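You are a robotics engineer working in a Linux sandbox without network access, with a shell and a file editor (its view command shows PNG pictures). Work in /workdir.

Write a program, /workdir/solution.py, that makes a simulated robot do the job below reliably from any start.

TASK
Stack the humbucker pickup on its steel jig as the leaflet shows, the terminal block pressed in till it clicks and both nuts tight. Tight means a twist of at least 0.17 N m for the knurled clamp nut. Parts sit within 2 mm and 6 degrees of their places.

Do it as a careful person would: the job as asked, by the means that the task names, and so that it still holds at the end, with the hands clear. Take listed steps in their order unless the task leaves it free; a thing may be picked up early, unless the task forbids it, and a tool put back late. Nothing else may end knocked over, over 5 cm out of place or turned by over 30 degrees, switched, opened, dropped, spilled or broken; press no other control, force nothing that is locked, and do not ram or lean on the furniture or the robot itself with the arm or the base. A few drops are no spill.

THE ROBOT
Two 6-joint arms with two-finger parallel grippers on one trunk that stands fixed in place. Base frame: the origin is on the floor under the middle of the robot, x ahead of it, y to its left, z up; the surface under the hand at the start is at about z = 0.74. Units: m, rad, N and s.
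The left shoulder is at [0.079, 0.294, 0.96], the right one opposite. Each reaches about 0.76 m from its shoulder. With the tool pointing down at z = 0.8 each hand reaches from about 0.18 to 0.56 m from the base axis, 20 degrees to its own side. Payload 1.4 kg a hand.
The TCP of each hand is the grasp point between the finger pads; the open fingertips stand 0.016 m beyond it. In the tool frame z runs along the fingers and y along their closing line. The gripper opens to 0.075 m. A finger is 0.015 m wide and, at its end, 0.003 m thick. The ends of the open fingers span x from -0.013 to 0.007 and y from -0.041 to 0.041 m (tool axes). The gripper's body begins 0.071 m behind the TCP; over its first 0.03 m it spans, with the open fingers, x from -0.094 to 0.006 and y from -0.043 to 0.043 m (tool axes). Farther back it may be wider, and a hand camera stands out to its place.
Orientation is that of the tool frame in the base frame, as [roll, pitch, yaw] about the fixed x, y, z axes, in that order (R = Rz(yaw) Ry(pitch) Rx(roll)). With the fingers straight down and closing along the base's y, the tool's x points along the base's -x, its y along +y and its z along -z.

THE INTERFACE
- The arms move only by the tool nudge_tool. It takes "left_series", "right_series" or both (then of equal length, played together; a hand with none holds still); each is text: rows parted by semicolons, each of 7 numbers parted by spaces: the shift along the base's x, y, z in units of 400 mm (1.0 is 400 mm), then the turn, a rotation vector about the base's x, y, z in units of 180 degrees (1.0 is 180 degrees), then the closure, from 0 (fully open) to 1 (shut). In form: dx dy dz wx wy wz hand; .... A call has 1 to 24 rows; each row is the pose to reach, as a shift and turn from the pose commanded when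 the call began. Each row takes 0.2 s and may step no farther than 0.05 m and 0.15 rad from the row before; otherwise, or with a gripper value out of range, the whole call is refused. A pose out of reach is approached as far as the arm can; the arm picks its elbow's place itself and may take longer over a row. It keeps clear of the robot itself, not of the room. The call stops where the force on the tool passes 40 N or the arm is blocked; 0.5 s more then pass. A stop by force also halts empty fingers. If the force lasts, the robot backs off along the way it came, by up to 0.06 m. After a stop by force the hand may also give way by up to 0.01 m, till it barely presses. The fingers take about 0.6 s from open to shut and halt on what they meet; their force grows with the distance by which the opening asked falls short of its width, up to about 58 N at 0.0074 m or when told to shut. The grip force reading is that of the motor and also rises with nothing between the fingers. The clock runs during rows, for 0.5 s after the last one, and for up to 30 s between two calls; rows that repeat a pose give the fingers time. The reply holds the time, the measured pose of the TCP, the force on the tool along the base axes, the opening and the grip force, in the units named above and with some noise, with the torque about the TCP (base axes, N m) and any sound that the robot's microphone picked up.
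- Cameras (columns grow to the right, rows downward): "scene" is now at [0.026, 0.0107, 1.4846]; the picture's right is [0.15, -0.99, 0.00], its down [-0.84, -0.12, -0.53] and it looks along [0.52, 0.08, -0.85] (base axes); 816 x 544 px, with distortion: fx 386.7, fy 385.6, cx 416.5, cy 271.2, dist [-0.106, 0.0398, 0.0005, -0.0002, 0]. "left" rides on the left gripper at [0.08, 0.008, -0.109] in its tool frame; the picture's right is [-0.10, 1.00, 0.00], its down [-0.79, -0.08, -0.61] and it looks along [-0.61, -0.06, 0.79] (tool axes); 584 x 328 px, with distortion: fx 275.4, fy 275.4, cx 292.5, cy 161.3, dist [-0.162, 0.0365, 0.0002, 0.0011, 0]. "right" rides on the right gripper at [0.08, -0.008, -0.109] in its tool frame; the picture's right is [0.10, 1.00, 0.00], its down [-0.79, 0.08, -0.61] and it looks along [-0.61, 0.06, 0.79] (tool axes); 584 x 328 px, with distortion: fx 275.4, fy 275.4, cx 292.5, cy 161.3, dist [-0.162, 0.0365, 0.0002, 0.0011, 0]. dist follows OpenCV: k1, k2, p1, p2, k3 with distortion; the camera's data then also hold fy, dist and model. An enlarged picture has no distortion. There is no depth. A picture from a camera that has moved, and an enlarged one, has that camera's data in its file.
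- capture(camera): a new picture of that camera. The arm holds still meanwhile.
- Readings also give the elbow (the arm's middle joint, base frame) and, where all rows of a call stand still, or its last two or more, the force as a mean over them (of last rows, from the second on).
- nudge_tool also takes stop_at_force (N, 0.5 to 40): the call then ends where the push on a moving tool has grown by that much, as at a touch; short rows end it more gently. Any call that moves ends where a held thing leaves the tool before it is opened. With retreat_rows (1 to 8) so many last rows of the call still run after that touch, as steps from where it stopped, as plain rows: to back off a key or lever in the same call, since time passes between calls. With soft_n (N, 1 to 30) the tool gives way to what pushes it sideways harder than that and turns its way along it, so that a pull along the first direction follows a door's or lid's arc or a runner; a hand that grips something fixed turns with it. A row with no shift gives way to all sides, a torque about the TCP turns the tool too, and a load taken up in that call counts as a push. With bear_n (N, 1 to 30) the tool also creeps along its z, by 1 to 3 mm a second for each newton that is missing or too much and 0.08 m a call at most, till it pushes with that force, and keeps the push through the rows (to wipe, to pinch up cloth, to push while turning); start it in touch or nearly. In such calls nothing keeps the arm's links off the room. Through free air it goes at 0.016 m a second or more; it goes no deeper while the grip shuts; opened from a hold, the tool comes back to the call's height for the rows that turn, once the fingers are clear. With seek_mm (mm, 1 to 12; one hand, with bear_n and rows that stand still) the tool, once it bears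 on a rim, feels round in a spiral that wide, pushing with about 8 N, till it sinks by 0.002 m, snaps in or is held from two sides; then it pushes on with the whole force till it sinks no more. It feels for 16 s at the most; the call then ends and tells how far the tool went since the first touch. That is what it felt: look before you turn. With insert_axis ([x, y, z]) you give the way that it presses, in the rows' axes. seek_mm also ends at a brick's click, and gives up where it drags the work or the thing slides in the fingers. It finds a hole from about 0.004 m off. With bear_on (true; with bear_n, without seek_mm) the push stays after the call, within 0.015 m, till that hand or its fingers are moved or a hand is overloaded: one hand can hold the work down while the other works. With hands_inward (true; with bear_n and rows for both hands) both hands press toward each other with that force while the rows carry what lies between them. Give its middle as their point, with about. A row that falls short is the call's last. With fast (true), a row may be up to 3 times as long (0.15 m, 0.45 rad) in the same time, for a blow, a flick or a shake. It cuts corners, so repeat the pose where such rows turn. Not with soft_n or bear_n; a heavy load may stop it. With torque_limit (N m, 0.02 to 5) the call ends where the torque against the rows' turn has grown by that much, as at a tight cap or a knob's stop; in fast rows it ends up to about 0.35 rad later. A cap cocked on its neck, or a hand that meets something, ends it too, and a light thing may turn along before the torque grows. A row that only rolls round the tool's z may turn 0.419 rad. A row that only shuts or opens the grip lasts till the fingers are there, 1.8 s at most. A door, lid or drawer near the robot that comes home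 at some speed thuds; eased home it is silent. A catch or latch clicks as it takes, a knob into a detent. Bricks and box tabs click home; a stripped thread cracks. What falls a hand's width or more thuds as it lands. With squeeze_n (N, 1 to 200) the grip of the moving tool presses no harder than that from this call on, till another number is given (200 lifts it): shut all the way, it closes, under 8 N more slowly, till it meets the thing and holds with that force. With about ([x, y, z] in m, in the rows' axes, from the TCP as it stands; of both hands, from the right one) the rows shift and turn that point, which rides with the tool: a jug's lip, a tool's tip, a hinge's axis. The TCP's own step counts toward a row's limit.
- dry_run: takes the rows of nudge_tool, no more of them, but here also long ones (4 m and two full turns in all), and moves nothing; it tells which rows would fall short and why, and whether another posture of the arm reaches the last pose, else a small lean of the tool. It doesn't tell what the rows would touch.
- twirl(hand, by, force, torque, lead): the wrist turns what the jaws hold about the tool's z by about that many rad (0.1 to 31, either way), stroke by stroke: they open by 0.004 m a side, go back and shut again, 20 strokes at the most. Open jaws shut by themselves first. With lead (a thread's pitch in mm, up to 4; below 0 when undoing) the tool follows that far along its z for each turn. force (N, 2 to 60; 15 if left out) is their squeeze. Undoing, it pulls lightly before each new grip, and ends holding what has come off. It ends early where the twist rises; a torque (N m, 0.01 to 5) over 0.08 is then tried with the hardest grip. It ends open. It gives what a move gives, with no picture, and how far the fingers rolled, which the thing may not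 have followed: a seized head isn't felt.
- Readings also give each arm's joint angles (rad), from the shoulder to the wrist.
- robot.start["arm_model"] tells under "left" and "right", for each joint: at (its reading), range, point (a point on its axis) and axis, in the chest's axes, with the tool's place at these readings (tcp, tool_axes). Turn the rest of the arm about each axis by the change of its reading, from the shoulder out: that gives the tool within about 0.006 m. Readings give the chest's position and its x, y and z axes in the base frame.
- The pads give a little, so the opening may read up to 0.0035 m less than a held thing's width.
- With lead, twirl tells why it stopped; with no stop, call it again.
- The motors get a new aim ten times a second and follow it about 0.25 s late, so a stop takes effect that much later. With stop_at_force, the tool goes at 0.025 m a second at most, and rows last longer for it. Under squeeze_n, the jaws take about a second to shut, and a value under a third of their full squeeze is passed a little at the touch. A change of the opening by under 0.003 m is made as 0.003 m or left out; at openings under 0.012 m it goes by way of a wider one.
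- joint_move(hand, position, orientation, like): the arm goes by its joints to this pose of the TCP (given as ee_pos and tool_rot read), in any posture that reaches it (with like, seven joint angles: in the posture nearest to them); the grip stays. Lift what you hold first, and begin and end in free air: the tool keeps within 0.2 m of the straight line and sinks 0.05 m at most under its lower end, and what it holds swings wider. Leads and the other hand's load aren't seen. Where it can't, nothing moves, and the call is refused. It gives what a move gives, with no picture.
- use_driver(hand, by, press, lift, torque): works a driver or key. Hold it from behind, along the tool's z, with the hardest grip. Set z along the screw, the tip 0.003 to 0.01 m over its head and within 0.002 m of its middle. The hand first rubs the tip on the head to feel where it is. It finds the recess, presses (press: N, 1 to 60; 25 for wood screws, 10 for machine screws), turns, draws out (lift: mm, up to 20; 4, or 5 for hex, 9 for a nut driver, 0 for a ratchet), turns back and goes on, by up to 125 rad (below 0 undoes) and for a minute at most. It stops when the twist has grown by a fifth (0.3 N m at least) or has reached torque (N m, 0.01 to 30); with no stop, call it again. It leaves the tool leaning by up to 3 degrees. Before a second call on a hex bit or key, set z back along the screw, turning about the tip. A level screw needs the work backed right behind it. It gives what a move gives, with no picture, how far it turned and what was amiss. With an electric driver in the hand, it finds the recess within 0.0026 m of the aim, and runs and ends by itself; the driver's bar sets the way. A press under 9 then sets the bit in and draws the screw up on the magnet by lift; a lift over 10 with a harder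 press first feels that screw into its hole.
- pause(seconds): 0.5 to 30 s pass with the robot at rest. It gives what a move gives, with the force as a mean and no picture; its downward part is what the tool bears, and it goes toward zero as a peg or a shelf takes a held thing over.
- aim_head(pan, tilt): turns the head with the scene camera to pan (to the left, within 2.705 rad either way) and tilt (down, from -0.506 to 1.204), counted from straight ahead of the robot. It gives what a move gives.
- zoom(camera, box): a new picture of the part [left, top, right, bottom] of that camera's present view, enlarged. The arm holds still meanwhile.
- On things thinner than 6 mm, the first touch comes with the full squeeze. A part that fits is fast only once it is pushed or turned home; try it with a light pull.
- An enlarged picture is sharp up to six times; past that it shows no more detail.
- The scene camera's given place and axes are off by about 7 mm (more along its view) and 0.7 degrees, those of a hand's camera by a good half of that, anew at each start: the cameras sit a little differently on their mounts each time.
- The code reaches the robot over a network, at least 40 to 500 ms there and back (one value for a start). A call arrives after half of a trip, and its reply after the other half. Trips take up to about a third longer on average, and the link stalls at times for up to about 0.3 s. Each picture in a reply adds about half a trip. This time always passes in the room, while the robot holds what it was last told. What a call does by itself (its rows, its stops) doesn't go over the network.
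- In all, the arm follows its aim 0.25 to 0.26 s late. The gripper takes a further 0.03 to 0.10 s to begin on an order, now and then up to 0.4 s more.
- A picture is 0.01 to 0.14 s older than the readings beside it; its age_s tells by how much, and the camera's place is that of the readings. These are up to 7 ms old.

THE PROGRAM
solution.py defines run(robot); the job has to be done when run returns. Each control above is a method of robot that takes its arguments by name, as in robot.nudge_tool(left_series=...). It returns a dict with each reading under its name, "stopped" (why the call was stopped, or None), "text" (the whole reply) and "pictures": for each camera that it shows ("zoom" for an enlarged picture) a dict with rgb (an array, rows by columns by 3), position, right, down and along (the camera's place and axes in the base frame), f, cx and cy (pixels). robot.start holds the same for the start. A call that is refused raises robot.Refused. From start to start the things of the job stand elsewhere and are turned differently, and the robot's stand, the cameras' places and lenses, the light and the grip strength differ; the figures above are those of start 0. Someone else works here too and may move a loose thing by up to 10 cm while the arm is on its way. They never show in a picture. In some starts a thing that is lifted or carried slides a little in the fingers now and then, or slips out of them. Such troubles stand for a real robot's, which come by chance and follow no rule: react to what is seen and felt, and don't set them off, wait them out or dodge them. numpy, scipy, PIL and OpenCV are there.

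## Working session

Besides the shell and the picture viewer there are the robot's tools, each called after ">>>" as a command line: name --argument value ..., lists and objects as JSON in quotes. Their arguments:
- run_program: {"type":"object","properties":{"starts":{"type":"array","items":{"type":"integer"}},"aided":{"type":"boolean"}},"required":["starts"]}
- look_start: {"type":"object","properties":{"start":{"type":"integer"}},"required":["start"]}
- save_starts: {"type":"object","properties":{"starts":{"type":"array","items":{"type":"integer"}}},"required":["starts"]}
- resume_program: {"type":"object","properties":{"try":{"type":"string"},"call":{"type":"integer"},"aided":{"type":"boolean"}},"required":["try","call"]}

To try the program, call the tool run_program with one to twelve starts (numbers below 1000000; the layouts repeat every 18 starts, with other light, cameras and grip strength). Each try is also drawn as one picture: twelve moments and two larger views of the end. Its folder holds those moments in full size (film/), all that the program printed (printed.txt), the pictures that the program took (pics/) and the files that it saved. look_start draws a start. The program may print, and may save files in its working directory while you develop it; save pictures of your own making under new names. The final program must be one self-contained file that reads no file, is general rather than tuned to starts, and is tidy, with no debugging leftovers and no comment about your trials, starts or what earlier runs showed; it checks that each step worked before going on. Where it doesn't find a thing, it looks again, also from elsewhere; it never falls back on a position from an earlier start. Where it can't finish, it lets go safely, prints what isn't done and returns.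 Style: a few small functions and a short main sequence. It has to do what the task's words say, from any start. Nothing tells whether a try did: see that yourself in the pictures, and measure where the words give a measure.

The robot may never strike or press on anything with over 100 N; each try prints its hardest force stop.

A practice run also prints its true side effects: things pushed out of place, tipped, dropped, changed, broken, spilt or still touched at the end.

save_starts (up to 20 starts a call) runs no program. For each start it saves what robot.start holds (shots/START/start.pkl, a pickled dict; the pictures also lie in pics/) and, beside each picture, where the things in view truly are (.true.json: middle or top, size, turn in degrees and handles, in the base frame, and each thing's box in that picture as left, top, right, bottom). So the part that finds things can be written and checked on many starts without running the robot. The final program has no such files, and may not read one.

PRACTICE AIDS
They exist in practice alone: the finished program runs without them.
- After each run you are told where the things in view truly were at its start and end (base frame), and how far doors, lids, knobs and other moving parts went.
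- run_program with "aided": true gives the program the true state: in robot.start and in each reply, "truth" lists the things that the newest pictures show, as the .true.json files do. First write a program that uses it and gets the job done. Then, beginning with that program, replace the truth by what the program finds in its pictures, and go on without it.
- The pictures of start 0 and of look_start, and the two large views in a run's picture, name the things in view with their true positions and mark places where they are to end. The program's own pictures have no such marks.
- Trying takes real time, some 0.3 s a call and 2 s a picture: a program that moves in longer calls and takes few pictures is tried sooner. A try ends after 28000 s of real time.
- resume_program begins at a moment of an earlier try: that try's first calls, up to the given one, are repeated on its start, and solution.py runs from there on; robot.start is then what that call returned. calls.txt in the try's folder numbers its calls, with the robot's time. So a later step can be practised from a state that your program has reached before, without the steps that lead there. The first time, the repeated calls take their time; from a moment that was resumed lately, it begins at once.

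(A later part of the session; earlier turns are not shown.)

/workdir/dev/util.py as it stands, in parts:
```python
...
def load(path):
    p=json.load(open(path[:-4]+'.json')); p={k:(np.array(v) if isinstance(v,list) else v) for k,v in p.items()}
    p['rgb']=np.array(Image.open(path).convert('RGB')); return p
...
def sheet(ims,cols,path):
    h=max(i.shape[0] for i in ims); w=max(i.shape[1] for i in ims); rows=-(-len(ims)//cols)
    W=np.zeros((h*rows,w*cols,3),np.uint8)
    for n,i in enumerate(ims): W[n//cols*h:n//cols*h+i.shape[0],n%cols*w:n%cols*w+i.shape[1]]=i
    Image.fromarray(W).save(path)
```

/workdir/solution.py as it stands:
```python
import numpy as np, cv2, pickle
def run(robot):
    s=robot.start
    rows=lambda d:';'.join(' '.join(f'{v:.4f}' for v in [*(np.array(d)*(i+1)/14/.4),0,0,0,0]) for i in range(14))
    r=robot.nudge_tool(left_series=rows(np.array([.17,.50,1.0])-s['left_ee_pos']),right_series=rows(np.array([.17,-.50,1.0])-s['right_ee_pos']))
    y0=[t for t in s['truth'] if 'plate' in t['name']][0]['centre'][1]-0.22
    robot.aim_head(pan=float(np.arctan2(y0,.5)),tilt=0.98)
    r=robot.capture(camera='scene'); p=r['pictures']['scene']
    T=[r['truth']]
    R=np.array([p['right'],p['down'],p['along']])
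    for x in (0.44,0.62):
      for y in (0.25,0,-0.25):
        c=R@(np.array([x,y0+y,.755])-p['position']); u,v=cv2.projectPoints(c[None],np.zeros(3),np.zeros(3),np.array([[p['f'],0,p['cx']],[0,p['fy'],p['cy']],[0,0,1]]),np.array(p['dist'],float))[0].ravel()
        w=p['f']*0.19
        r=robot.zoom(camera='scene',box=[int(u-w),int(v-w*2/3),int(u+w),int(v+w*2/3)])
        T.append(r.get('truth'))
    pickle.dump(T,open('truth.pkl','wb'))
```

View /tmp/o0.png

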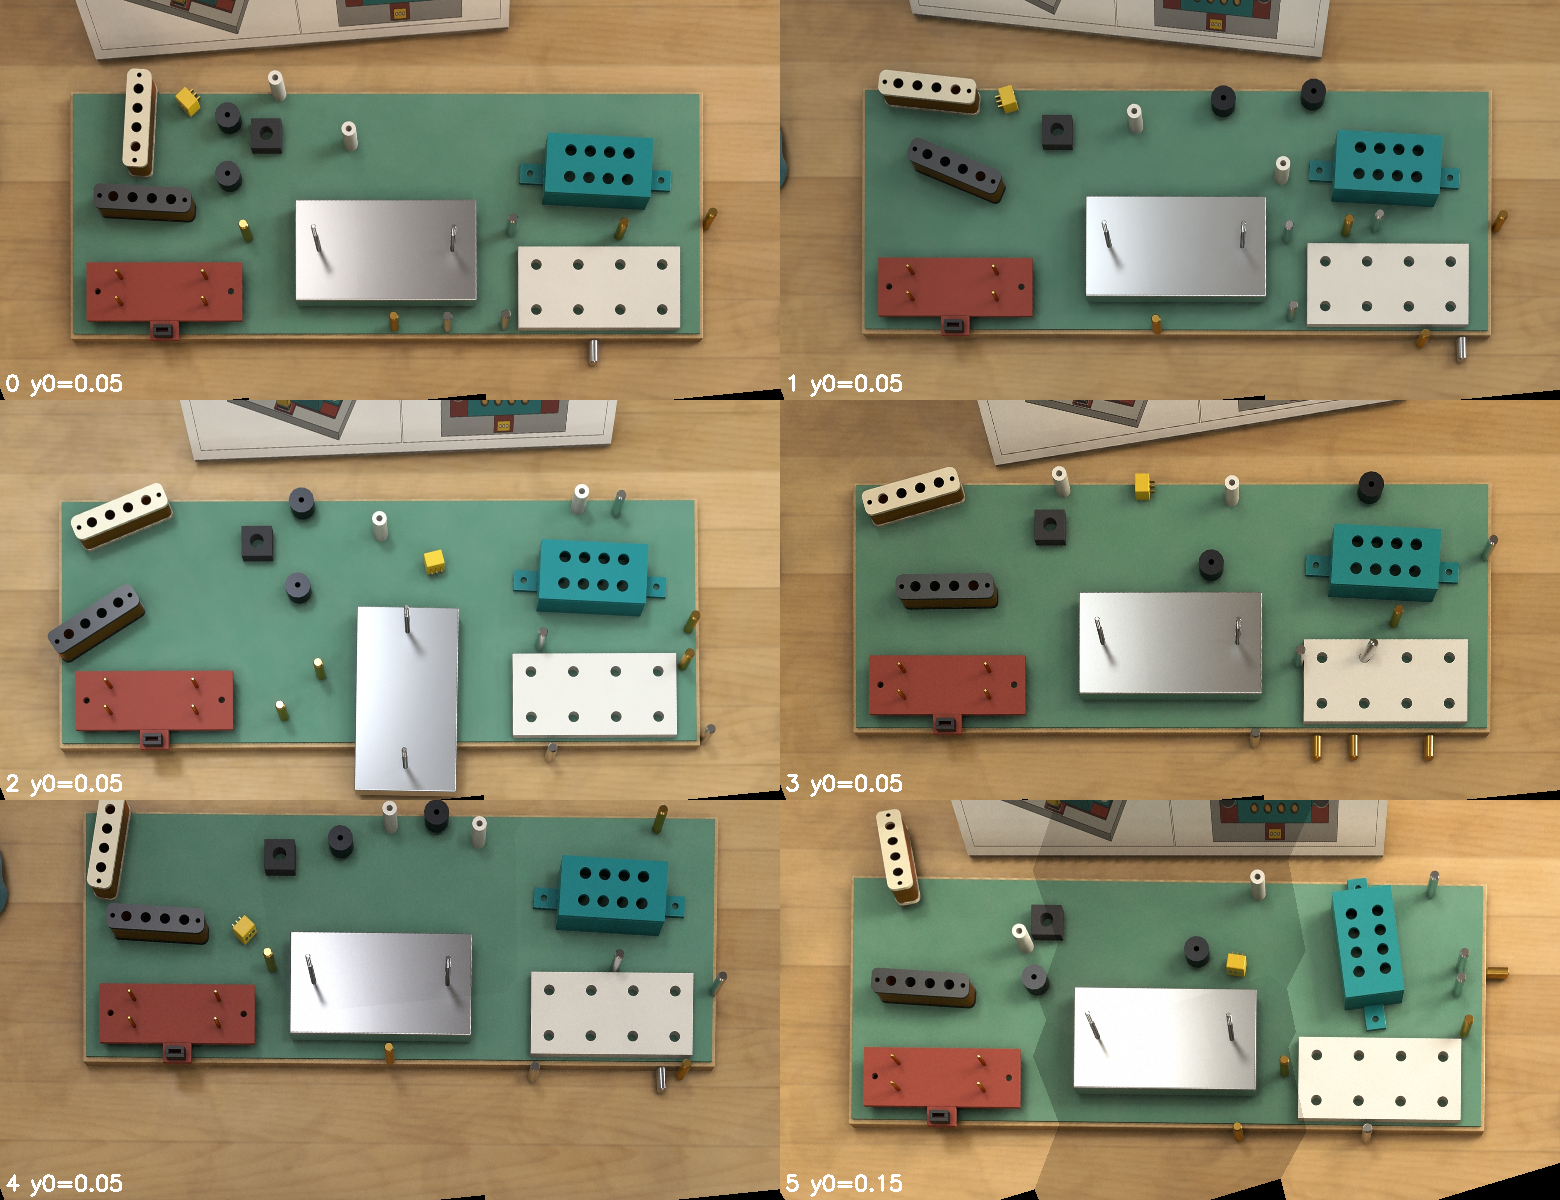

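View /tmp/o1.png

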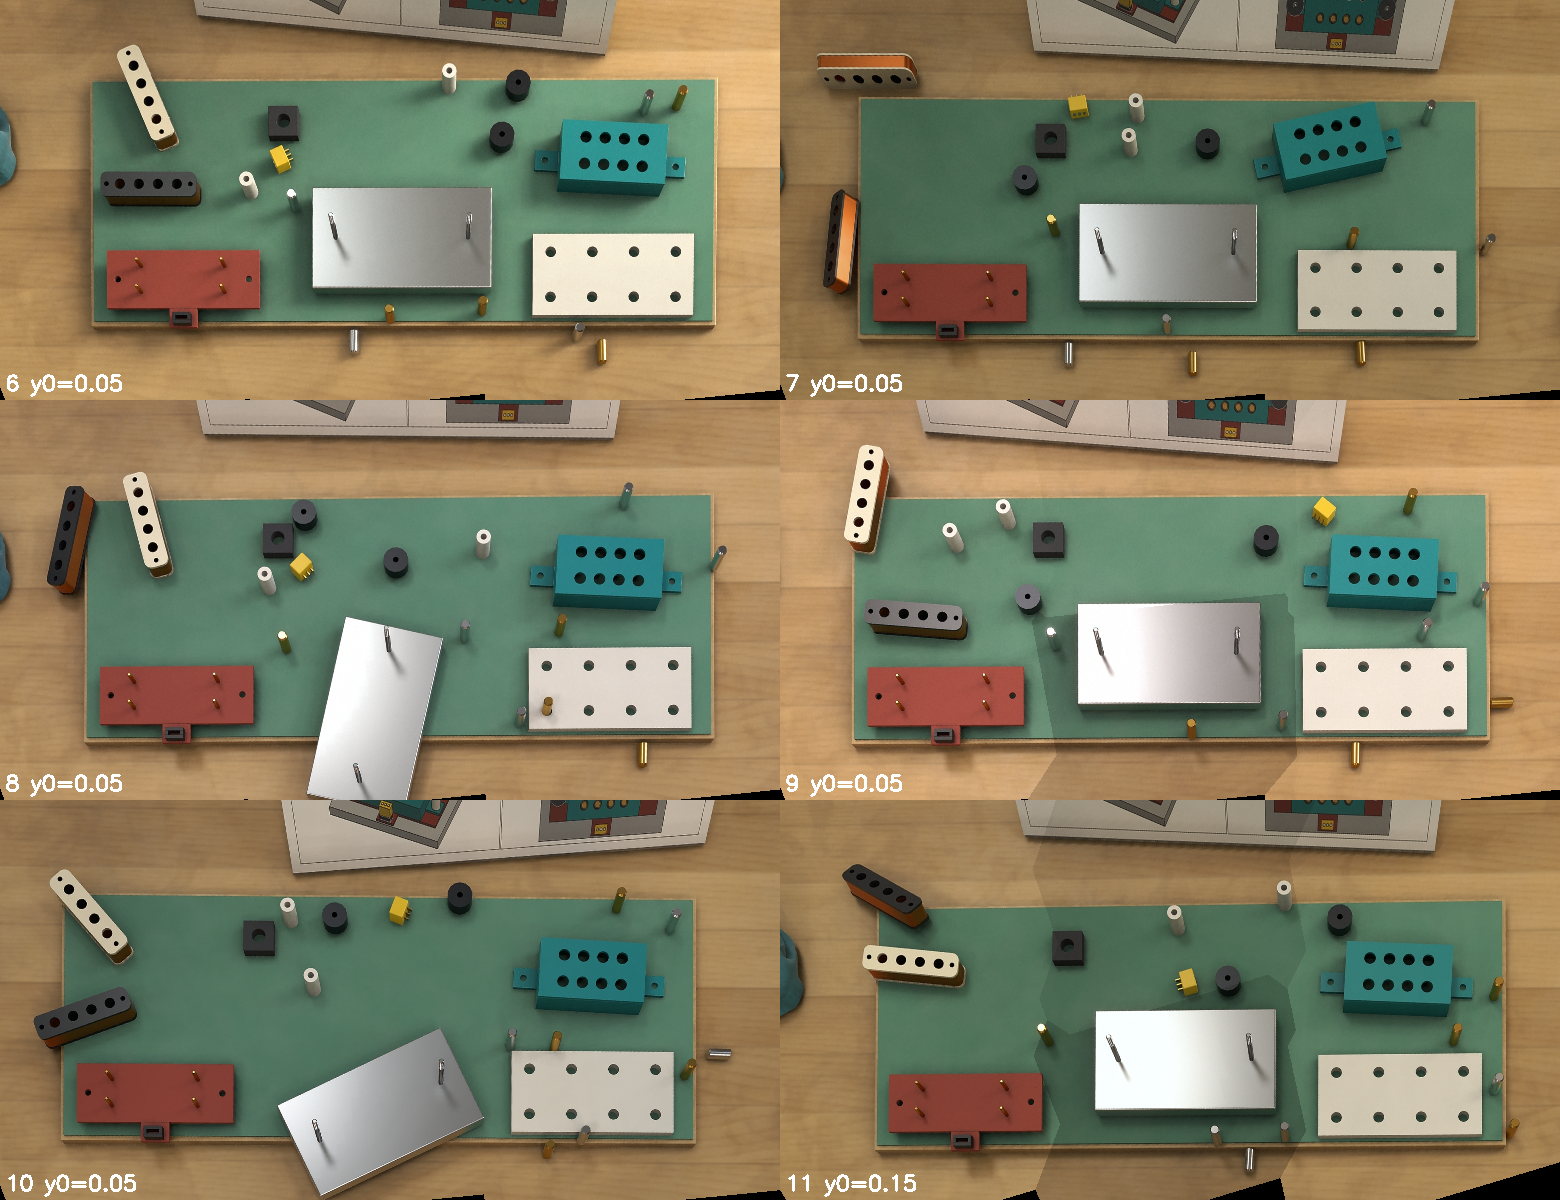

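View /tmp/o2.png

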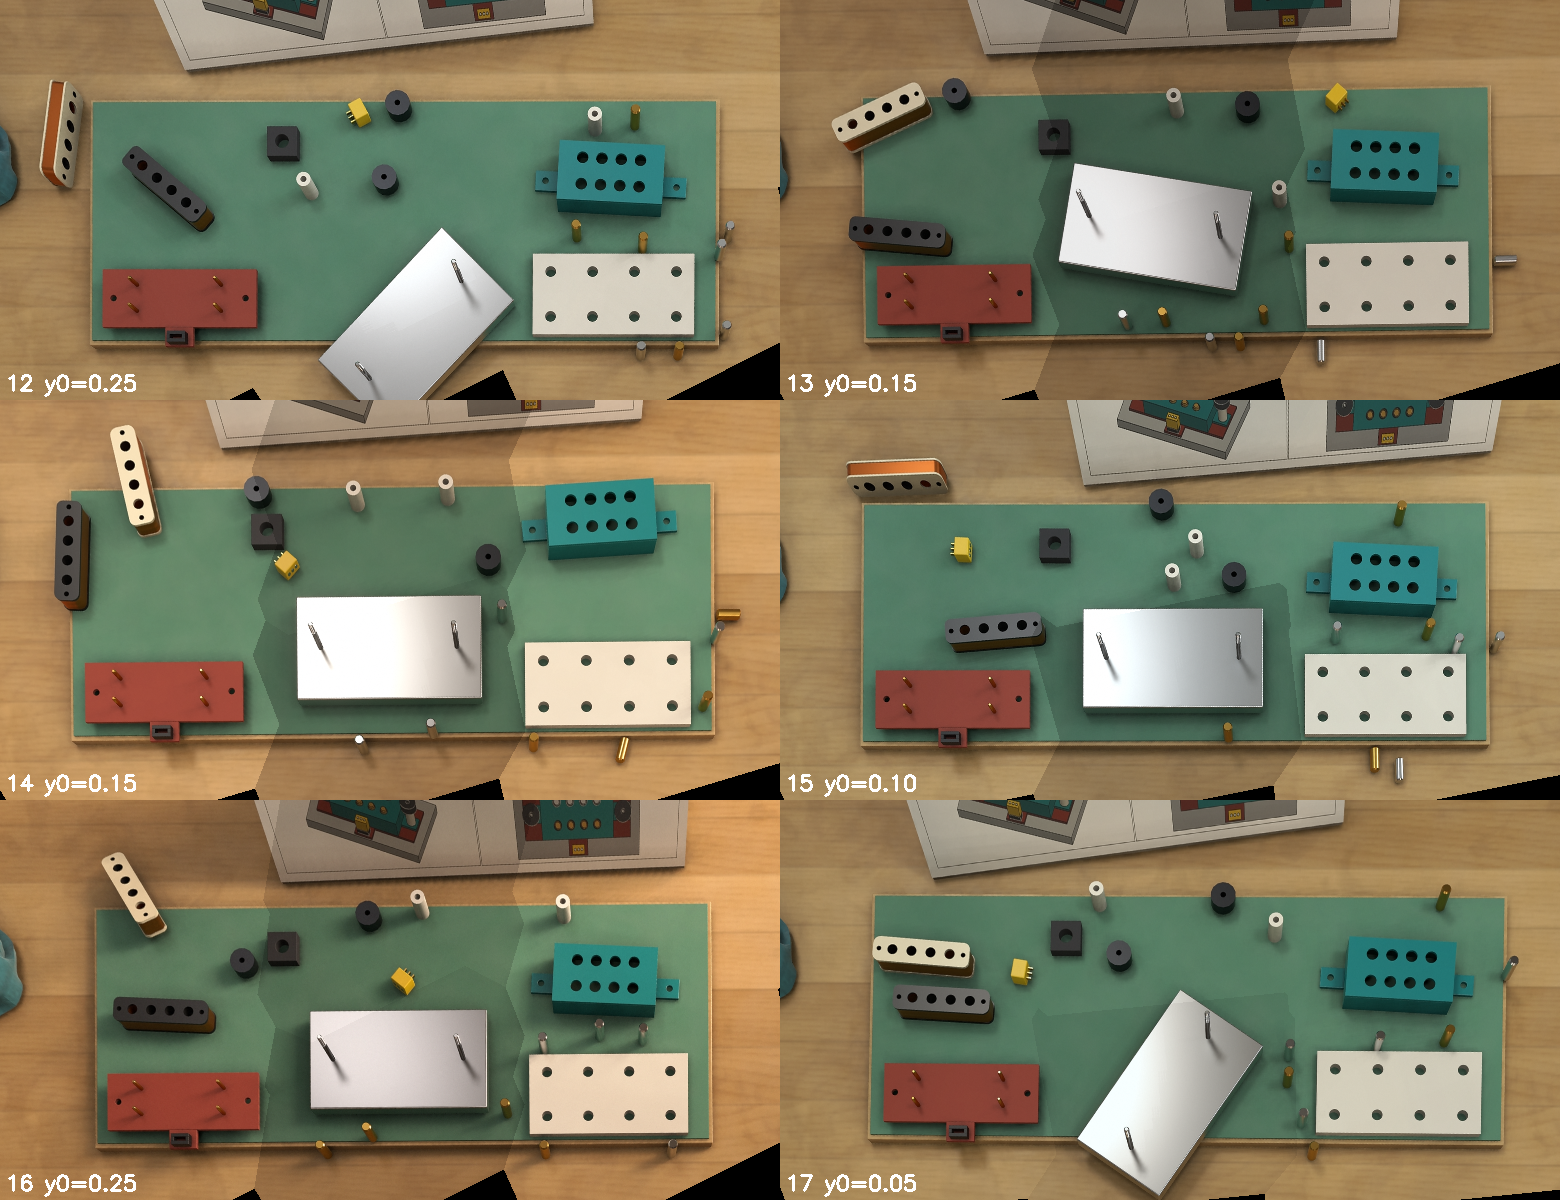

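```bash
cd /workdir
cat > dev/exp_base.py <<'EOF'
import numpy as np, cv2, pickle
from scipy.spatial.transform import Rotation as Ro
def rot(v): return Ro.from_rotvec(v).as_matrix()
def tool(az,tilt,yaw=0):
    R0=np.diag([-1.,1,-1])
    return rot([0,0,np.radians(az)])@rot([0,-np.radians(tilt),0])@rot([0,0,np.radians(yaw)])@R0
class H:
    def __init__(s,robot,side):
        s.r=robot; s.side=side; s.last=robot.start; s.g=0.; s.log=[]
    def pose(s): return np.array(s.last[s.side+'_ee_pos']),Ro.from_euler('xyz',s.last[s.side+'_tool_rot']).as_matrix()
    def rows(s,rows,**k):
        s.last=s.r.nudge_tool(**{s.side+'_series':';'.join(' '.join(f'{v:.6f}' for v in [*(np.array(d)/.4),*(np.array(w)/np.pi),g]) for d,w,g in rows)},**k)
        s.log.append(('move',rows,{k:v for k,v in s.last.items() if k!='pictures'})); return s.last
    def go(s,p,R,g=None,**k):
        if g is not None: s.g=g
        p0,R0=s.pose(); d=np.array(p)-p0; w=Ro.from_matrix(R@R0.T).as_rotvec()
        n=int(max(1,np.ceil(np.linalg.norm(d)/.035),np.ceil(np.linalg.norm(w)/.13)))
        return s.rows([(d*(i+1)/n,w*(i+1)/n,s.g) for i in range(n)],**k)
    def step(s,d,w=(0,0,0),**k): return s.rows([(d,w,s.g)],**k)
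    def err(s,p,R):
        p0,R0=s.pose(); return np.round((p0-p)*1000,1),np.round(np.degrees(Ro.from_matrix(R0@R.T).as_rotvec()),1)
    def shot(s,cam=None,box=None):
        cam=cam or s.side
        r=s.r.capture(camera=cam) if box is None else s.r.zoom(camera=cam,box=[float(b) for b in box])
        p=r['pictures'][cam if box is None else 'zoom']
        s.log.append(('pic',cam,{k:v for k,v in r.items() if k!='pictures'},p)); return p
def pix(p,X):
    c=np.array([p['right'],p['down'],p['along']])@(np.array(X)-p['position'])
    return cv2.projectPoints(c[None],np.zeros(3),np.zeros(3),np.array([[p['f'],0,p['cx']],[0,p['fy'],p['cy']],[0,0,1]]),np.array(p['dist'],float))[0].ravel()
EOF
cat dev/exp_base.py > solution.py; cat >> solution.py <<'EOF'
def run(robot):
    L=H(robot,'left'); Rr=H(robot,'right')
    Rr.go([.17,-.5,1.0],tool(0,0))
    sc=robot.start['pictures']['scene']
    poses=[([.36,.27,.87],(0,0)),([.42,.27,.83],(0,0)),([.47,.27,.83],(0,10)),([.53,.27,.83],(0,20)),([.58,.25,.84],(-5,30)),([.46,.17,.85],(-20,10,40)),([.46,.17,.85],(-20,10,-40)),
      ([.44,.05,.85],(-30,10)),([.47,.05,.85],(-30,25,30)),([.47,.05,.85],(-30,25,-30)),([.38,.05,.85],(-30,-20)),([.38,.15,.85],(-20,0,80)),([.38,.15,.85],(-20,0,0)),([.38,.15,.85],(-20,0,-80)),([.38,.15,.85],(-20,0,0)),([.36,.27,.87],(0,0))]
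    for p,a in poses:
        R=tool(*a); out=[]
        for i in range(3):
            r=L.go(p,R); out.append(L.err(p,R))
        print(p,a,r['stopped'],*[f'{e[0]}{e[1]}' for e in out],r['left_contact_force'])
        L.shot(); 
        u,v=pix(sc,p); L.shot('scene',[u-90,v-70,u+90,v+50])
    p=np.array([.44,.05,.85]); R=tool(-30,10)
    L.go(p,R); L.go(p,R)
    for ax in range(3):
        p0,R0=L.pose(); out=[]
        for sg in [1]*8+[-1]*12+[1]*4:
            d=np.zeros(3); d[ax]=sg*.0007; L.step(d); out.append(L.err(p0,R0)[0])
        print(ax); print(np.array(out).T)
    pickle.dump(L.log,open('log.pkl','wb'))
EOF
```

```text
(no output)
```

>>> run_program --starts '[0]'

```text
start 0: the program ran to its end; ended at 146 s after 155 calls; force stops 0; side effects: none; picture: runs/007_start0/film.png
truly, at the start (base frame, m): potting jig middle [0.475, 0.05, 0.776], turned -90.0 degrees; pickup base plate middle [0.426, 0.27, 0.768], turned -90.0 degrees; pickup coil middle [0.604, 0.295, 0.759], turned -3.0 degrees; pole piece middle [0.495, 0.189, 0.762], turned 76.0 degrees; pole piece middle [0.405, 0.042, 0.762], turned -178.0 degrees; pole piece middle [0.497, -0.184, 0.762], turned -171.0 degrees; pole piece middle [0.514, -0.275, 0.751], turned 46.0 degrees; pickup coil middle [0.525, 0.29, 0.759], turned -93.0 degrees; pole piece middle [0.405, -0.011, 0.762], turned 153.0 degrees; pole piece middle [0.407, -0.068, 0.762], turned -48.0 degrees; pole piece middle [0.383, -0.16, 0.745], turned 91.0 degrees; pole piece middle [0.501, -0.075, 0.762], turned 122.0 degrees; pickup cover middle [0.555, -0.16, 0.761], turned -93.0 degrees; clamp sleeve middle [0.64, 0.158, 0.761], turned -34.0 degrees; clamp sleeve middle [0.59, 0.086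, 0.761], turned -22.0 degrees; knurled clamp nut middle [0.552, 0.207, 0.757], turned 102.0 degrees
truly, at the end (base frame, m): potting jig middle [0.475, 0.05, 0.776], turned -90.0 degrees; pickup base plate middle [0.426, 0.27, 0.768], turned -90.0 degrees; pickup coil middle [0.604, 0.295, 0.759], turned -3.0 degrees; pole piece middle [0.495, 0.189, 0.762], turned 76.0 degrees; pole piece middle [0.405, 0.042, 0.762], turned -178.0 degrees; pole piece middle [0.497, -0.184, 0.762], turned -171.0 degrees; pole piece middle [0.514, -0.275, 0.751], turned 46.0 degrees; pickup coil middle [0.525, 0.29, 0.759], turned -93.0 degrees; pole piece middle [0.405, -0.011, 0.762], turned 153.0 degrees; pole piece middle [0.407, -0.068, 0.762], turned -48.0 degrees; pole piece middle [0.383, -0.16, 0.745], turned 91.0 degrees; pole piece middle [0.501, -0.075, 0.762], turned 122.0 degrees; pickup cover middle [0.555, -0.16, 0.761], turned -93.0 degrees; clamp sleeve middle [0.64, 0.158, 0.761], turned -34.0 degrees; clamp sleeve middle [0.59, 0.086, 0.761], turned -22.0 degrees; knurled clamp nut middle [0.552, 0.207, 0.757], turned 102.0 degrees
-0.5][ 0.   0.2 -0.2] [0.3, 0.2, 0.4]
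[0.44, 0.05, 0.85] (-30, 10) None [1.9 0.8 2.8][ 0.4 -0.3 -0.2] [-1.2  0.9 -2.2][ 0.2 -0.   0.2] [-0.4  0.8 -1. ][0.2 0.1 0.2] [-0.6, -0.2, -0.9]
[0.47, 0.05, 0.85] (-30, 25, 30) None [-1.1 -3.5 -0.2][ 0.  -0.  -0.7] [-0.1  0.5 -0.6][0.  0.1 0.1] [-0.4  0.   0.1][-0.   0.2  0.1] [0.2, 1.2, -1.1]
[0.47, 0.05, 0.85] (-30, 25, -30) None [3.1 1.8 2.4][-0.8  0.   0.4] [-1.5  0.6 -0.6][ 0.1  0.2 -0.3] [ 0.3 -0.6  1.4][-0.  -0.2 -0.1] [-1.6, 0.4, -0.2]
[0.38, 0.05, 0.85] (-30, -20) None [16.4  1.8  0.9][-3.8 -7.9 -6.2] [15.6  2.9 -0.5][-3.7 -7.5 -5.3] [12.9  1.9 -2.2][-3.8 -7.1 -5.4] [-1.0, 1.1, 0.8]
[0.38, 0.15, 0.85] (-20, 0, 80) None [-1.8 -2.7 -1.2][-0.   0.3 -0.1] [-0.3  1.1 -1.1][0.  0.4 0.3] [1.4 0.2 0.5][-0.3 -0.4  0.3] [1.7, -0.6, -0.2]
[0.38, 0.15, 0.85] (-20, 0, 0) None [1.  1.6 2.5][-0.3 -0.6 -0. ] [-1.7  0.6 -0.1][ 0.2  0.3 -0.1] [ 1.2 -1.2 -0.6][-0.1 -0.1 -0.2] [3.0, -1.3, 0.0]
[0.38, 0.15, 0.85] (-20, 0, -80) None [ 0.2  0.  -1.9][0.4 0.1 0.2] [0.  0.  0.4][ 0.1 -0.1  0.1] [-0.8  0.1 -0.2][-0.1  0.1 -0. ] [1.0, 0.0, 0.0]
[0.38, 0.15, 0.85] (-20, 0, 0) None [-1.  -1.4  1.7][ 0.1 -0.4 -0.7] [0.7 0.8 0.8][ 0.  -0.2 -0.1] [ 0.   0.  -0.2][0.  0.1 0.1] [-1.4, 0.3, 0.1]
[0.36, 0.27, 0.87] (0, 0) None [ 0.8  2.3 -2.9][0.  0.5 0.6] [0.3 1.  0.9][0.1 0.  0.2] [-0.5 -1.2  0.6][ 0.1  0.1 -0.1] [-1.1, 0.0, 0.1]
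0
[[ 1.1  2.6  2.9  3.3  5.   6.1  6.4  7.6  7.6  7.5  7.5  5.9  5.1  2.9
   3.   2.5  0.8  0.7  0.8  0.7  0.7  0.7  0.6  0.6]
 [ 0.1  0.3 -0.2 -1.7 -0.4 -0.1 -0.6 -0.9 -1.  -1.  -0.9 -0.2  1.  -0.1
   0.6  0.8  0.8  1.   1.1  1.1  1.1  1.5  1.4  1.4]
 [ 0.7  1.4  0.5  1.   1.3  0.9  1.2  1.1  1.1  1.1  1.  -0.7 -2.  -2.8
  -3.4 -3.3 -3.  -3.3 -3.3 -3.3 -3.3 -4.1 -4.1 -4. ]]
1
[[ 0.4  0.5  0.9  1.4  1.3  0.8  0.5  0.4  0.3  0.3  0.3  0.2  0.6  1.4
   1.4  2.   3.   3.3  2.9  4.   4.7  4.4  4.2  2.8]
 [ 0.1  0.1  0.7  1.   1.5  1.5  3.1  3.4  3.1  3.2  2.8  1.9  2.4  1.
   1.   0.4 -1.1 -1.  -1.5 -2.8 -1.9 -2.4  0.  -1. ]
 [ 0.2  0.2  0.2  0.  -0.1  0.4  0.5  0.  -0.1  0.2  0.2  0.6  0.9  2.7
   2.7  3.7  5.2  4.5  4.6  4.6  4.3  4.8  3.7  2.9]]
2
[[-0.3 -0.3 -0.4 -0.2 -0.2 -0.2 -0.8 -1.4 -1.4 -1.6 -1.6 -0.6 -0.1  0.2
  -0.8 -0.1 -1.2 -1.4 -1.4 -1.9 -1.5 -1.6 -1.6 -1.4]
 [ 0.1  0.1 -0.3  0.   0.2  0.2  0.5  1.3  1.2  0.7  0.6  0.   0.4  0.3
  -0.7  1.4 -0.3  0.9  0.9  0.2  0.5  0.4  0.4  1.1]
 [ 0.1  0.1  0.3  0.1  0.9  0.9  2.   2.6  2.6  2.6  2.5  3.6  3.2  2.6
   1.8  0.5 -0.3 -1.4 -1.4 -2.1 -1.8 -1.7 -1.8 -1.3]]
```

```bash
cd /workdir; cat runs/007*/printed.txt
```

```text
[0.36, 0.27, 0.87] (0, 0) None [ 3.1 -0.5  1.7][ 0.  -0.5  0.2] [ 0.   0.1 -0.2][ 0.   0.2 -0.2] [-2.1 -0.1 -2.4][-0.   0.4 -0.2] [1.8, -0.3, -0.4]
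[0.42, 0.27, 0.83] (0, 0) None [-2.5 -1.5  2. ][ 0.  -0.1  0. ] [-0.1  0.6 -0.4][-0.   0.1  0.1] [1.2 0.2 0.4][-0.  -0.2  0.1] [-0.7, 0.3, 0.1]
[0.47, 0.27, 0.83] (0, 10) None [ 0.7 -1.2  0.5][ 0.   0.  -0.1] [ 0.5  0.1 -1.2][-0.1 -0.   0.1] [-1.1  0.8 -2.2][-0.1  0.2  0.1] [2.0, 0.4, -0.3]
[0.53, 0.27, 0.83] (0, 20) None [0.2 1.  0.8][0.1 0.1 0.2] [ 0.   0.2 -1.2][-0.  -0.2 -0.2] [-1.4 -1.3 -1.3][ 0.1  0.3 -0.2] [-3.4, 0.1, -0.4]
[0.58, 0.25, 0.84] (-5, 30) None [-0.6  2.7  5.2][ 0.3 -0.1  0.7] [ 1.2 -0.2  0.4][-0.2 -0.3 -0. ] [ 0.5 -0.3 -0.4][-0.2 -0.  -0.2] [-2.5, -0.9, 0.0]
[0.46, 0.17, 0.85] (-20, 10, 40) None [ 0.9  1.1 -3.2][ 0.1 -0.1 -0.4] [-1.1  0.9 -1.4][-0.   0.4 -0. ] [-0.4  0.3 -0.3][-0.1  0.4  0. ] [-0.3, 0.9, -0.6]
[0.46, 0.17, 0.85] (-20, 10, -40) None [2.3 0.2 1.6][-0.8  0.3  0.7] [-0.9 -2.4  0.5][-0.1  0.  -0.4] [-1.  -1.3 -0.5][ 0.   0.2 -0.2] [0.3, 0.2, 0.4]
[0.44, 0.05, 0.85] (-30, 10) None [1.9 0.8 2.8][ 0.4 -0.3 -0.2] [-1.2  0.9 -2.2][ 0.2 -0.   0.2] [-0.4  0.8 -1. ][0.2 0.1 0.2] [-0.6, -0.2, -0.9]
[0.47, 0.05, 0.85] (-30, 25, 30) None [-1.1 -3.5 -0.2][ 0.  -0.  -0.7] [-0.1  0.5 -0.6][0.  0.1 0.1] [-0.4  0.   0.1][-0.   0.2  0.1] [0.2, 1.2, -1.1]
[0.47, 0.05, 0.85] (-30, 25, -30) None [3.1 1.8 2.4][-0.8  0.   0.4] [-1.5  0.6 -0.6][ 0.1  0.2 -0.3] [ 0.3 -0.6  1.4][-0.  -0.2 -0.1] [-1.6, 0.4, -0.2]
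[0.38, 0.05, 0.85] (-30, -20) None [16.4  1.8  0.9][-3.8 -7.9 -6.2] [15.6  2.9 -0.5][-3.7 -7.5 -5.3] [12.9  1.9 -2.2][-3.8 -7.1 -5.4] [-1.0, 1.1, 0.8]
[0.38, 0.15, 0.85] (-20, 0, 80) None [-1.8 -2.7 -1.2][-0.   0.3 -0.1] [-0.3  1.1 -1.1][0.  0.4 0.3] [1.4 0.2 0.5][-0.3 -0.4  0.3] [1.7, -0.6, -0.2]
[0.38, 0.15, 0.85] (-20, 0, 0) None [1.  1.6 2.5][-0.3 -0.6 -0. ] [-1.7  0.6 -0.1][ 0.2  0.3 -0.1] [ 1.2 -1.2 -0.6][-0.1 -0.1 -0.2] [3.0, -1.3, 0.0]
[0.38, 0.15, 0.85] (-20, 0, -80) None [ 0.2  0.  -1.9][0.4 0.1 0.2] [0.  0.  0.4][ 0.1 -0.1  0.1] [-0.8  0.1 -0.2][-0.1  0.1 -0. ] [1.0, 0.0, 0.0]
[0.38, 0.15, 0.85] (-20, 0, 0) None [-1.  -1.4  1.7][ 0.1 -0.4 -0.7] [0.7 0.8 0.8][ 0.  -0.2 -0.1] [ 0.   0.  -0.2][0.  0.1 0.1] [-1.4, 0.3, 0.1]
[0.36, 0.27, 0.87] (0, 0) None [ 0.8  2.3 -2.9][0.  0.5 0.6] [0.3 1.  0.9][0.1 0.  0.2] [-0.5 -1.2  0.6][ 0.1  0.1 -0.1] [-1.1, 0.0, 0.1]
0
[[ 1.1  2.6  2.9  3.3  5.   6.1  6.4  7.6  7.6  7.5  7.5  5.9  5.1  2.9
   3.   2.5  0.8  0.7  0.8  0.7  0.7  0.7  0.6  0.6]
 [ 0.1  0.3 -0.2 -1.7 -0.4 -0.1 -0.6 -0.9 -1.  -1.  -0.9 -0.2  1.  -0.1
   0.6  0.8  0.8  1.   1.1  1.1  1.1  1.5  1.4  1.4]
 [ 0.7  1.4  0.5  1.   1.3  0.9  1.2  1.1  1.1  1.1  1.  -0.7 -2.  -2.8
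  -3.4 -3.3 -3.  -3.3 -3.3 -3.3 -3.3 -4.1 -4.1 -4. ]]
1
[[ 0.4  0.5  0.9  1.4  1.3  0.8  0.5  0.4  0.3  0.3  0.3  0.2  0.6  1.4
   1.4  2.   3.   3.3  2.9  4.   4.7  4.4  4.2  2.8]
 [ 0.1  0.1  0.7  1.   1.5  1.5  3.1  3.4  3.1  3.2  2.8  1.9  2.4  1.
   1.   0.4 -1.1 -1.  -1.5 -2.8 -1.9 -2.4  0.  -1. ]
 [ 0.2  0.2  0.2  0.  -0.1  0.4  0.5  0.  -0.1  0.2  0.2  0.6  0.9  2.7
   2.7  3.7  5.2  4.5  4.6  4.6  4.3  4.8  3.7  2.9]]
2
[[-0.3 -0.3 -0.4 -0.2 -0.2 -0.2 -0.8 -1.4 -1.4 -1.6 -1.6 -0.6 -0.1  0.2
  -0.8 -0.1 -1.2 -1.4 -1.4 -1.9 -1.5 -1.6 -1.6 -1.4]
 [ 0.1  0.1 -0.3  0.   0.2  0.2  0.5  1.3  1.2  0.7  0.6  0.   0.4  0.3
  -0.7  1.4 -0.3  0.9  0.9  0.2  0.5  0.4  0.4  1.1]
 [ 0.1  0.1  0.3  0.1  0.9  0.9  2.   2.6  2.6  2.6  2.5  3.6  3.2  2.6
   1.8  0.5 -0.3 -1.4 -1.4 -2.1 -1.8 -1.7 -1.8 -1.3]]
```

```bash
cd /workdir/dev; python3 - <<'EOF'
from util import *
log=pickle.load(open('../runs/007_start0/log.pkl','rb'))
pics=[l for l in log if l[0]=='pic']
a=[p[3]['rgb'] for p in pics if p[1]=='left']; b=[cv2.resize(p[3]['rgb'],(492,328),interpolation=cv2.INTER_AREA) for p in pics if p[1]=='scene']
sheet([np.hstack([a[i],b[i]]) for i in (1,4,8,11)],1,'/tmp/a.png')
mv=[l for l in log if l[0]=='move'][-72:]
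q=np.array([m[2]['left_joint angles'] for m in mv]); 
print(np.round((q-q[0])*1000).astype(int)[:,[0,1,3,4,5,6]].T[:,:48])
print(mv[-1][2]['text'])
EOF
```

```text
[[  0  -2  -2   0  -3  -5  -5  -5  -5  -5  -5  -5  -7  -2  -3  -3   0  -2
   -2  -2  -2  -2  -2  -2  -2  -2  -3  -5  -7  -5  -7  -9  -7  -7  -7  -5
   -7  -5  -5  -5  -3  -3  -2  -2  -3  -2  -7  -3]
 [  0   3   9  12  14  17  21  26  26  26  26  24  24  23  23  19  14  14
   14  14  14  14  14  14  14  14  14  14  12  10   5   5   7   5   7   7
    7   7   7   7   7  10  10  16  19  16  16  17]
 [  0  -9 -16 -23 -26 -32 -39 -49 -49 -47 -47 -40 -33 -26 -25 -21  -9  -9
   -9  -9  -9  -5  -5  -5  -7  -7  -7  -5  -2   0   7   9   7   7   7   3
    3  -5  -5  -9 -16 -19 -19 -28 -32 -30 -25 -23]
 [  0   5   9  12  12  14  19  23  23  21  21  19  17  14  16  14   9   9
    9   9   9   5   5   5   5   5   5   3   2   2   0   0   0   0   0   2
    2   5   5   7  10  10  10  12  16  14  12  12]
 [  0   0   0   0   0   0   0   0   0   0   0   0   0   0   0   0   0   0
    0   0   0   0   0   0   0   0   0   0   0   0   0   0   0   0   0   0
    0   0   0   0   0   0   0   0   0   0   0   0]
 [  0  -1  -1   0  -3  -5  -5  -7  -5  -5  -5  -5  -7  -5  -5  -5  -5  -5
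   -5  -5  -5  -5  -5  -5  -5  -5  -5  -5  -7  -5  -8  -8  -8  -8  -8  -7
   -8  -7  -8  -7  -7  -7  -5  -5  -5  -5  -5  -5]]
t: 146.2
left_ee_pos: [0.4434, 0.0494, 0.8482]
left_tool_rot: [-3.142, 0.169, 2.604]
left_contact_force: [-0.3, 0.2, -0.5]
left_moment: [0.04, 0.0, 0.01]
left_gripper_width: 0.0751
left_grasp_force: 0.2
left_joint angles: [0.578, 0.82, 0.0, 1.18, 0.97, 1.578, 0.04]
left_elbow: [0.2381, 0.184, 1.14]
right_ee_pos: [0.1676, -0.5004, 1.0003]
right_tool_rot: [-3.138, -0.005, -3.141]
right_contact_force: [-0.3, 0.9, 0.5]
right_moment: [0.0, 0.01, -0.02]
right_gripper_width: 0.0751
right_grasp_force: 0.2
right_joint angles: [-0.92, -0.075, 0.0, 1.819, 1.4, 1.578, -0.918]
right_elbow: [0.0601, -0.2999, 1.2231]
left joints allow a turn about the tool's z of: [2.094, -2.094]
chest position: [0.0001, 0.0, 0.96]
chest axes: [[1.0, 0.0, 0.0], [0.0, 1.0, 0.0], [0.0, 0.0, 1.0]]
head pan, tilt: [0.147, 1.018]
```

View /tmp/a.png

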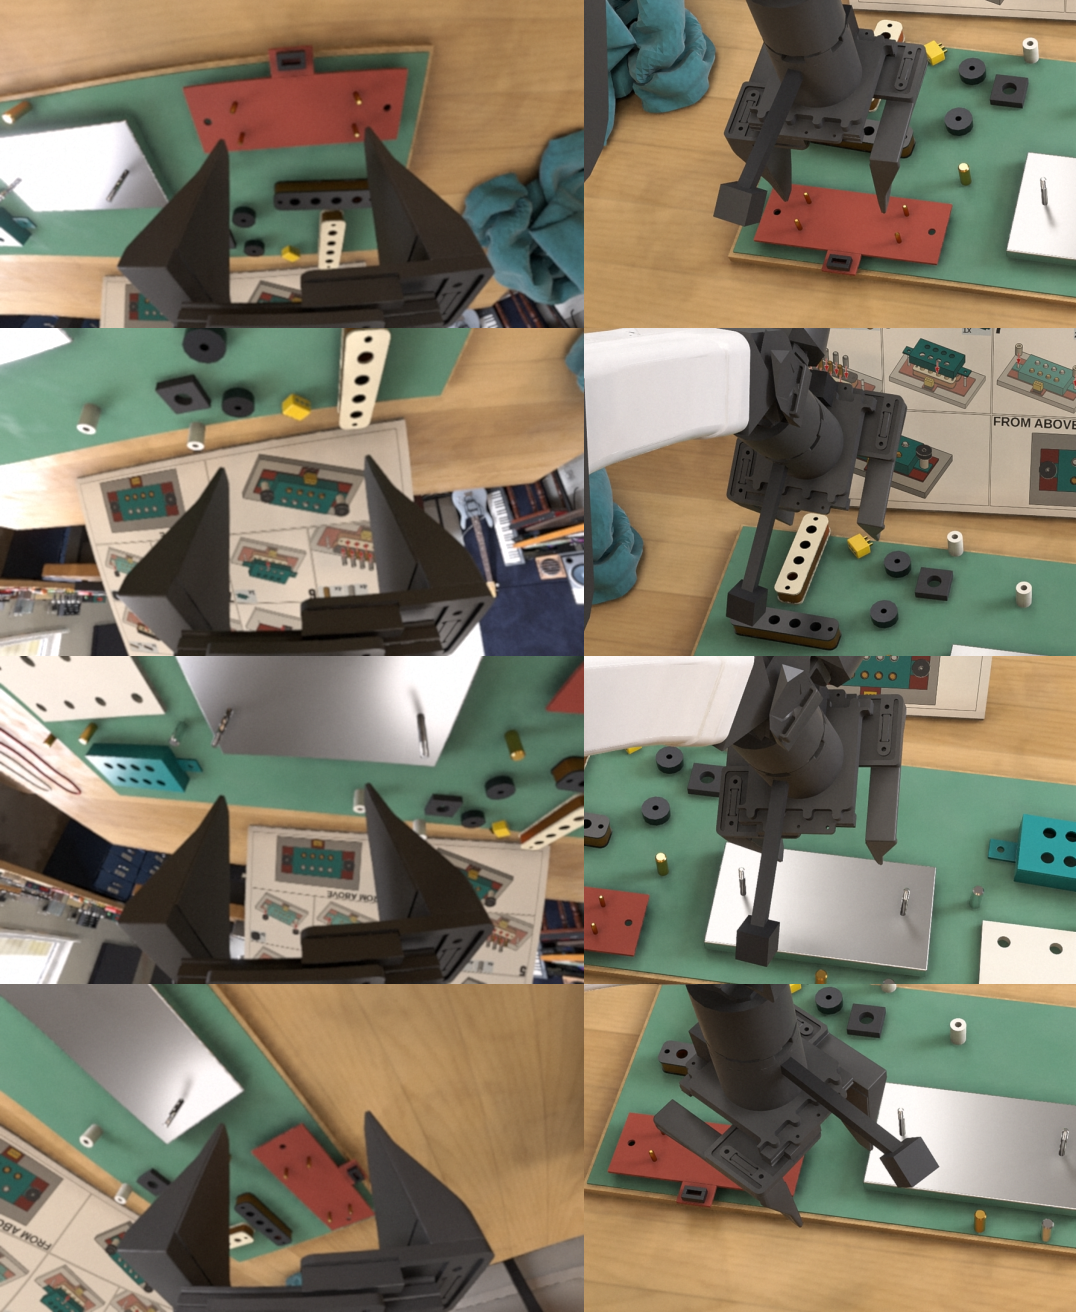

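```bash
cd /workdir; cat dev/exp_base.py > solution.py; cat >> solution.py <<'EOF'
def run(robot):
    L=H(robot,'left'); Rr=H(robot,'right'); Rr.log=L.log
    L.go([.38,.10,.90],tool(0,0)); L.go([.38,.10,.90],tool(0,0))
    Rr.go([.33,-.12,.93],tool(90,20)); r=Rr.go([.38,-.03,.92],tool(90,50)); print(Rr.err([.38,-.03,.92],tool(90,50)))
    def look(h,X,w):
        p=h.shot(); u,v=pix(p,X); h.shot(box=[u-w,v-w*.56,u+w,v+w*.56])
    look(Rr,[.40,.10,.93],130)
    L.go([.38,.10,.90],tool(0,0),g=1); L.step([0,0,0]);L.step([0,0,0]); look(Rr,[.39,.10,.91],70); L.shot(box=[192,100,392,212])
    L.go([.38,.10,.90],tool(90,0),g=.5); look(Rr,[.38,.10,.93],130); L.shot(box=[192,100,392,212])
    L.go([.38,.10,.90],tool(-90,0),g=0); look(Rr,[.38,.10,.93],130); L.shot(box=[192,100,392,212])
    Rr.go([.3,-.3,.95],tool(0,0))
    for X,a,d,w in [([.398,.27,.765],(0,-10),.03,70),([.426,.27,.765],(0,-10),.05,160),([.475,.115,.79],(-25,5),.03,90),([.525,.29,.765],(0,10),.03,130),([.625,.245,.757],(0,30),.035,90),([.552,.207,.757],(-10,15),.03,70),([.495,.189,.762],(-10,5),.035,80),([.59,.086,.762],(-20,27),.035,90)]:
        R=tool(*a); p=np.array(X)+[-d*.5,0,d+.015]
        L.go(L.pose()[0]*[1,1,0]+[0,0,.87],L.pose()[1]); L.go([p[0],p[1],.87],R); L.go(p,R); look(L,X,w)
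    L.go(L.pose()[0]*[1,1,0]+[0,0,.9],L.pose()[1]); L.go([.3,.3,.95],tool(0,0))
    for X,a,d,w in [([.555,-.16,.77],(10,20),.03,190),([.383,-.16,.745],(10,0),.03,90)]:
        R=tool(*a); p=np.array(X)+[-d*.5,0,d+.015]
        Rr.go([p[0],p[1],.87],R); Rr.go(p,R); look(Rr,X,w)
    pickle.dump(L.log,open('log.pkl','wb'))
EOF
```

```text
(no output)
```

>>> run_program --starts '[0]'

```text
start 0: the program crashed; ended at 17 s after 17 calls; force stops 0; side effects: none; picture: runs/008_start0/film.png
truly, at the start (base frame, m): potting jig middle [0.475, 0.05, 0.776], turned -90.0 degrees; pickup base plate middle [0.426, 0.27, 0.768], turned -90.0 degrees; pickup coil middle [0.604, 0.295, 0.759], turned -3.0 degrees; pole piece middle [0.495, 0.189, 0.762], turned 76.0 degrees; pole piece middle [0.405, 0.042, 0.762], turned -178.0 degrees; pole piece middle [0.497, -0.184, 0.762], turned -171.0 degrees; pole piece middle [0.514, -0.275, 0.751], turned 46.0 degrees; pickup coil middle [0.525, 0.29, 0.759], turned -93.0 degrees; pole piece middle [0.405, -0.011, 0.762], turned 153.0 degrees; pole piece middle [0.407, -0.068, 0.762], turned -48.0 degrees; pole piece middle [0.383, -0.16, 0.745], turned 91.0 degrees; pole piece middle [0.501, -0.075, 0.762], turned 122.0 degrees; pickup cover middle [0.555, -0.16, 0.761], turned -93.0 degrees; clamp sleeve middle [0.64, 0.158, 0.761], turned -34.0 degrees; clamp sleeve middle [0.59, 0.086, 0.761], turned -22.0 degrees; knurled clamp nut middle [0.552, 0.207, 0.757], turned 102.0 degrees
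truly, at the end (base frame, m): potting jig middle [0.475, 0.05, 0.776], turned -90.0 degrees; pickup base plate middle [0.426, 0.27, 0.768], turned -90.0 degrees; pickup coil middle [0.604, 0.295, 0.759], turned -3.0 degrees; pole piece middle [0.495, 0.189, 0.762], turned 76.0 degrees; pole piece middle [0.405, 0.042, 0.762], turned -178.0 degrees; pole piece middle [0.497, -0.184, 0.762], turned -171.0 degrees; pole piece middle [0.514, -0.275, 0.751], turned 46.0 degrees; pickup coil middle [0.525, 0.29, 0.759], turned -93.0 degrees; pole piece middle [0.405, -0.011, 0.762], turned 153.0 degrees; pole piece middle [0.407, -0.068, 0.762], turned -48.0 degrees; pole piece middle [0.383, -0.16, 0.745], turned 91.0 degrees; pole piece middle [0.501, -0.075, 0.762], turned 122.0 degrees; pickup cover middle [0.555, -0.16, 0.761], turned -93.0 degrees; clamp sleeve middle [0.64, 0.158, 0.761], turned -34.0 degrees; clamp sleeve middle [0.59, 0.086, 0.761], turned -22.0 degrees; knurled clamp nut middle [0.552, 0.207, 0.757], turned 102.0 degrees
(array([ 0.3, -0.3,  1.7]), array([ 0.2, -0.6,  0.2]))
Traceback (most recent call last):
  File "solution.py", line 39, in run
    L.go([.38,.10,.90],tool(-90,0),g=0); look(Rr,[.38,.10,.93],130); L.shot(box=[192,100,392,212])
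    ~~~~^^^^^^^^^^^^^^^^^^^^^^^^^^^^^^^
  File "solution.py", line 18, in go
    return s.rows([(d*(i+1)/n,w*(i+1)/n,s.g) for i in range(n)],**k)
           ~~~~~~^^^^^^^^^^^^^^^^^^^^^^^^^^^^^^^^^^^^^^^^^^^^^^^^^^^
  File "solution.py", line 12, in rows
    s.last=s.r.nudge_tool(**{s.side+'_series':';'.join(' '.join(f'{v:.6f}' for v in [*(np.array(d)/.4),*(np.array(w)/np.pi),g]) for d,w,g in rows)},**k)
           ~~~~~~~~~~~~~~^^^^^^^^^^^^^^^^^^^^^^^^^^^^^^^^^^^^^^^^^^^^^^^^^^^^^^^^^^^^^^^^^^^^^^^^^^^^^^^^^^^^^^^^^^^^^^^^^^^^^^^^^^^^^^^^^^^^^^^^^^^^^^^
Refused: the rows must be a list of 1 to 24 entries
```

```bash
cd /workdir/dev; python3 - <<'EOF'
from util import *
log=pickle.load(open('../runs/008_start0/log.pkl','rb'))
pics=[l for l in log if l[0]=='pic']
z=[p[3]['rgb'][::-1,::-1] for p in pics if 'dist' not in p[3]]
print(len(z),z[0].shape)
sheet(z[:7]+[pics[0][3]['rgb'][::-1,::-1]],2,'/tmp/a.png'); sheet(z[7:],2,'/tmp/b.png')
EOF
```

```text
Traceback (most recent call last):
  File "<stdin>", line 2, in <module>
FileNotFoundError: [Errno 2] No such file or directory: '../runs/008_start0/log.pkl'
```

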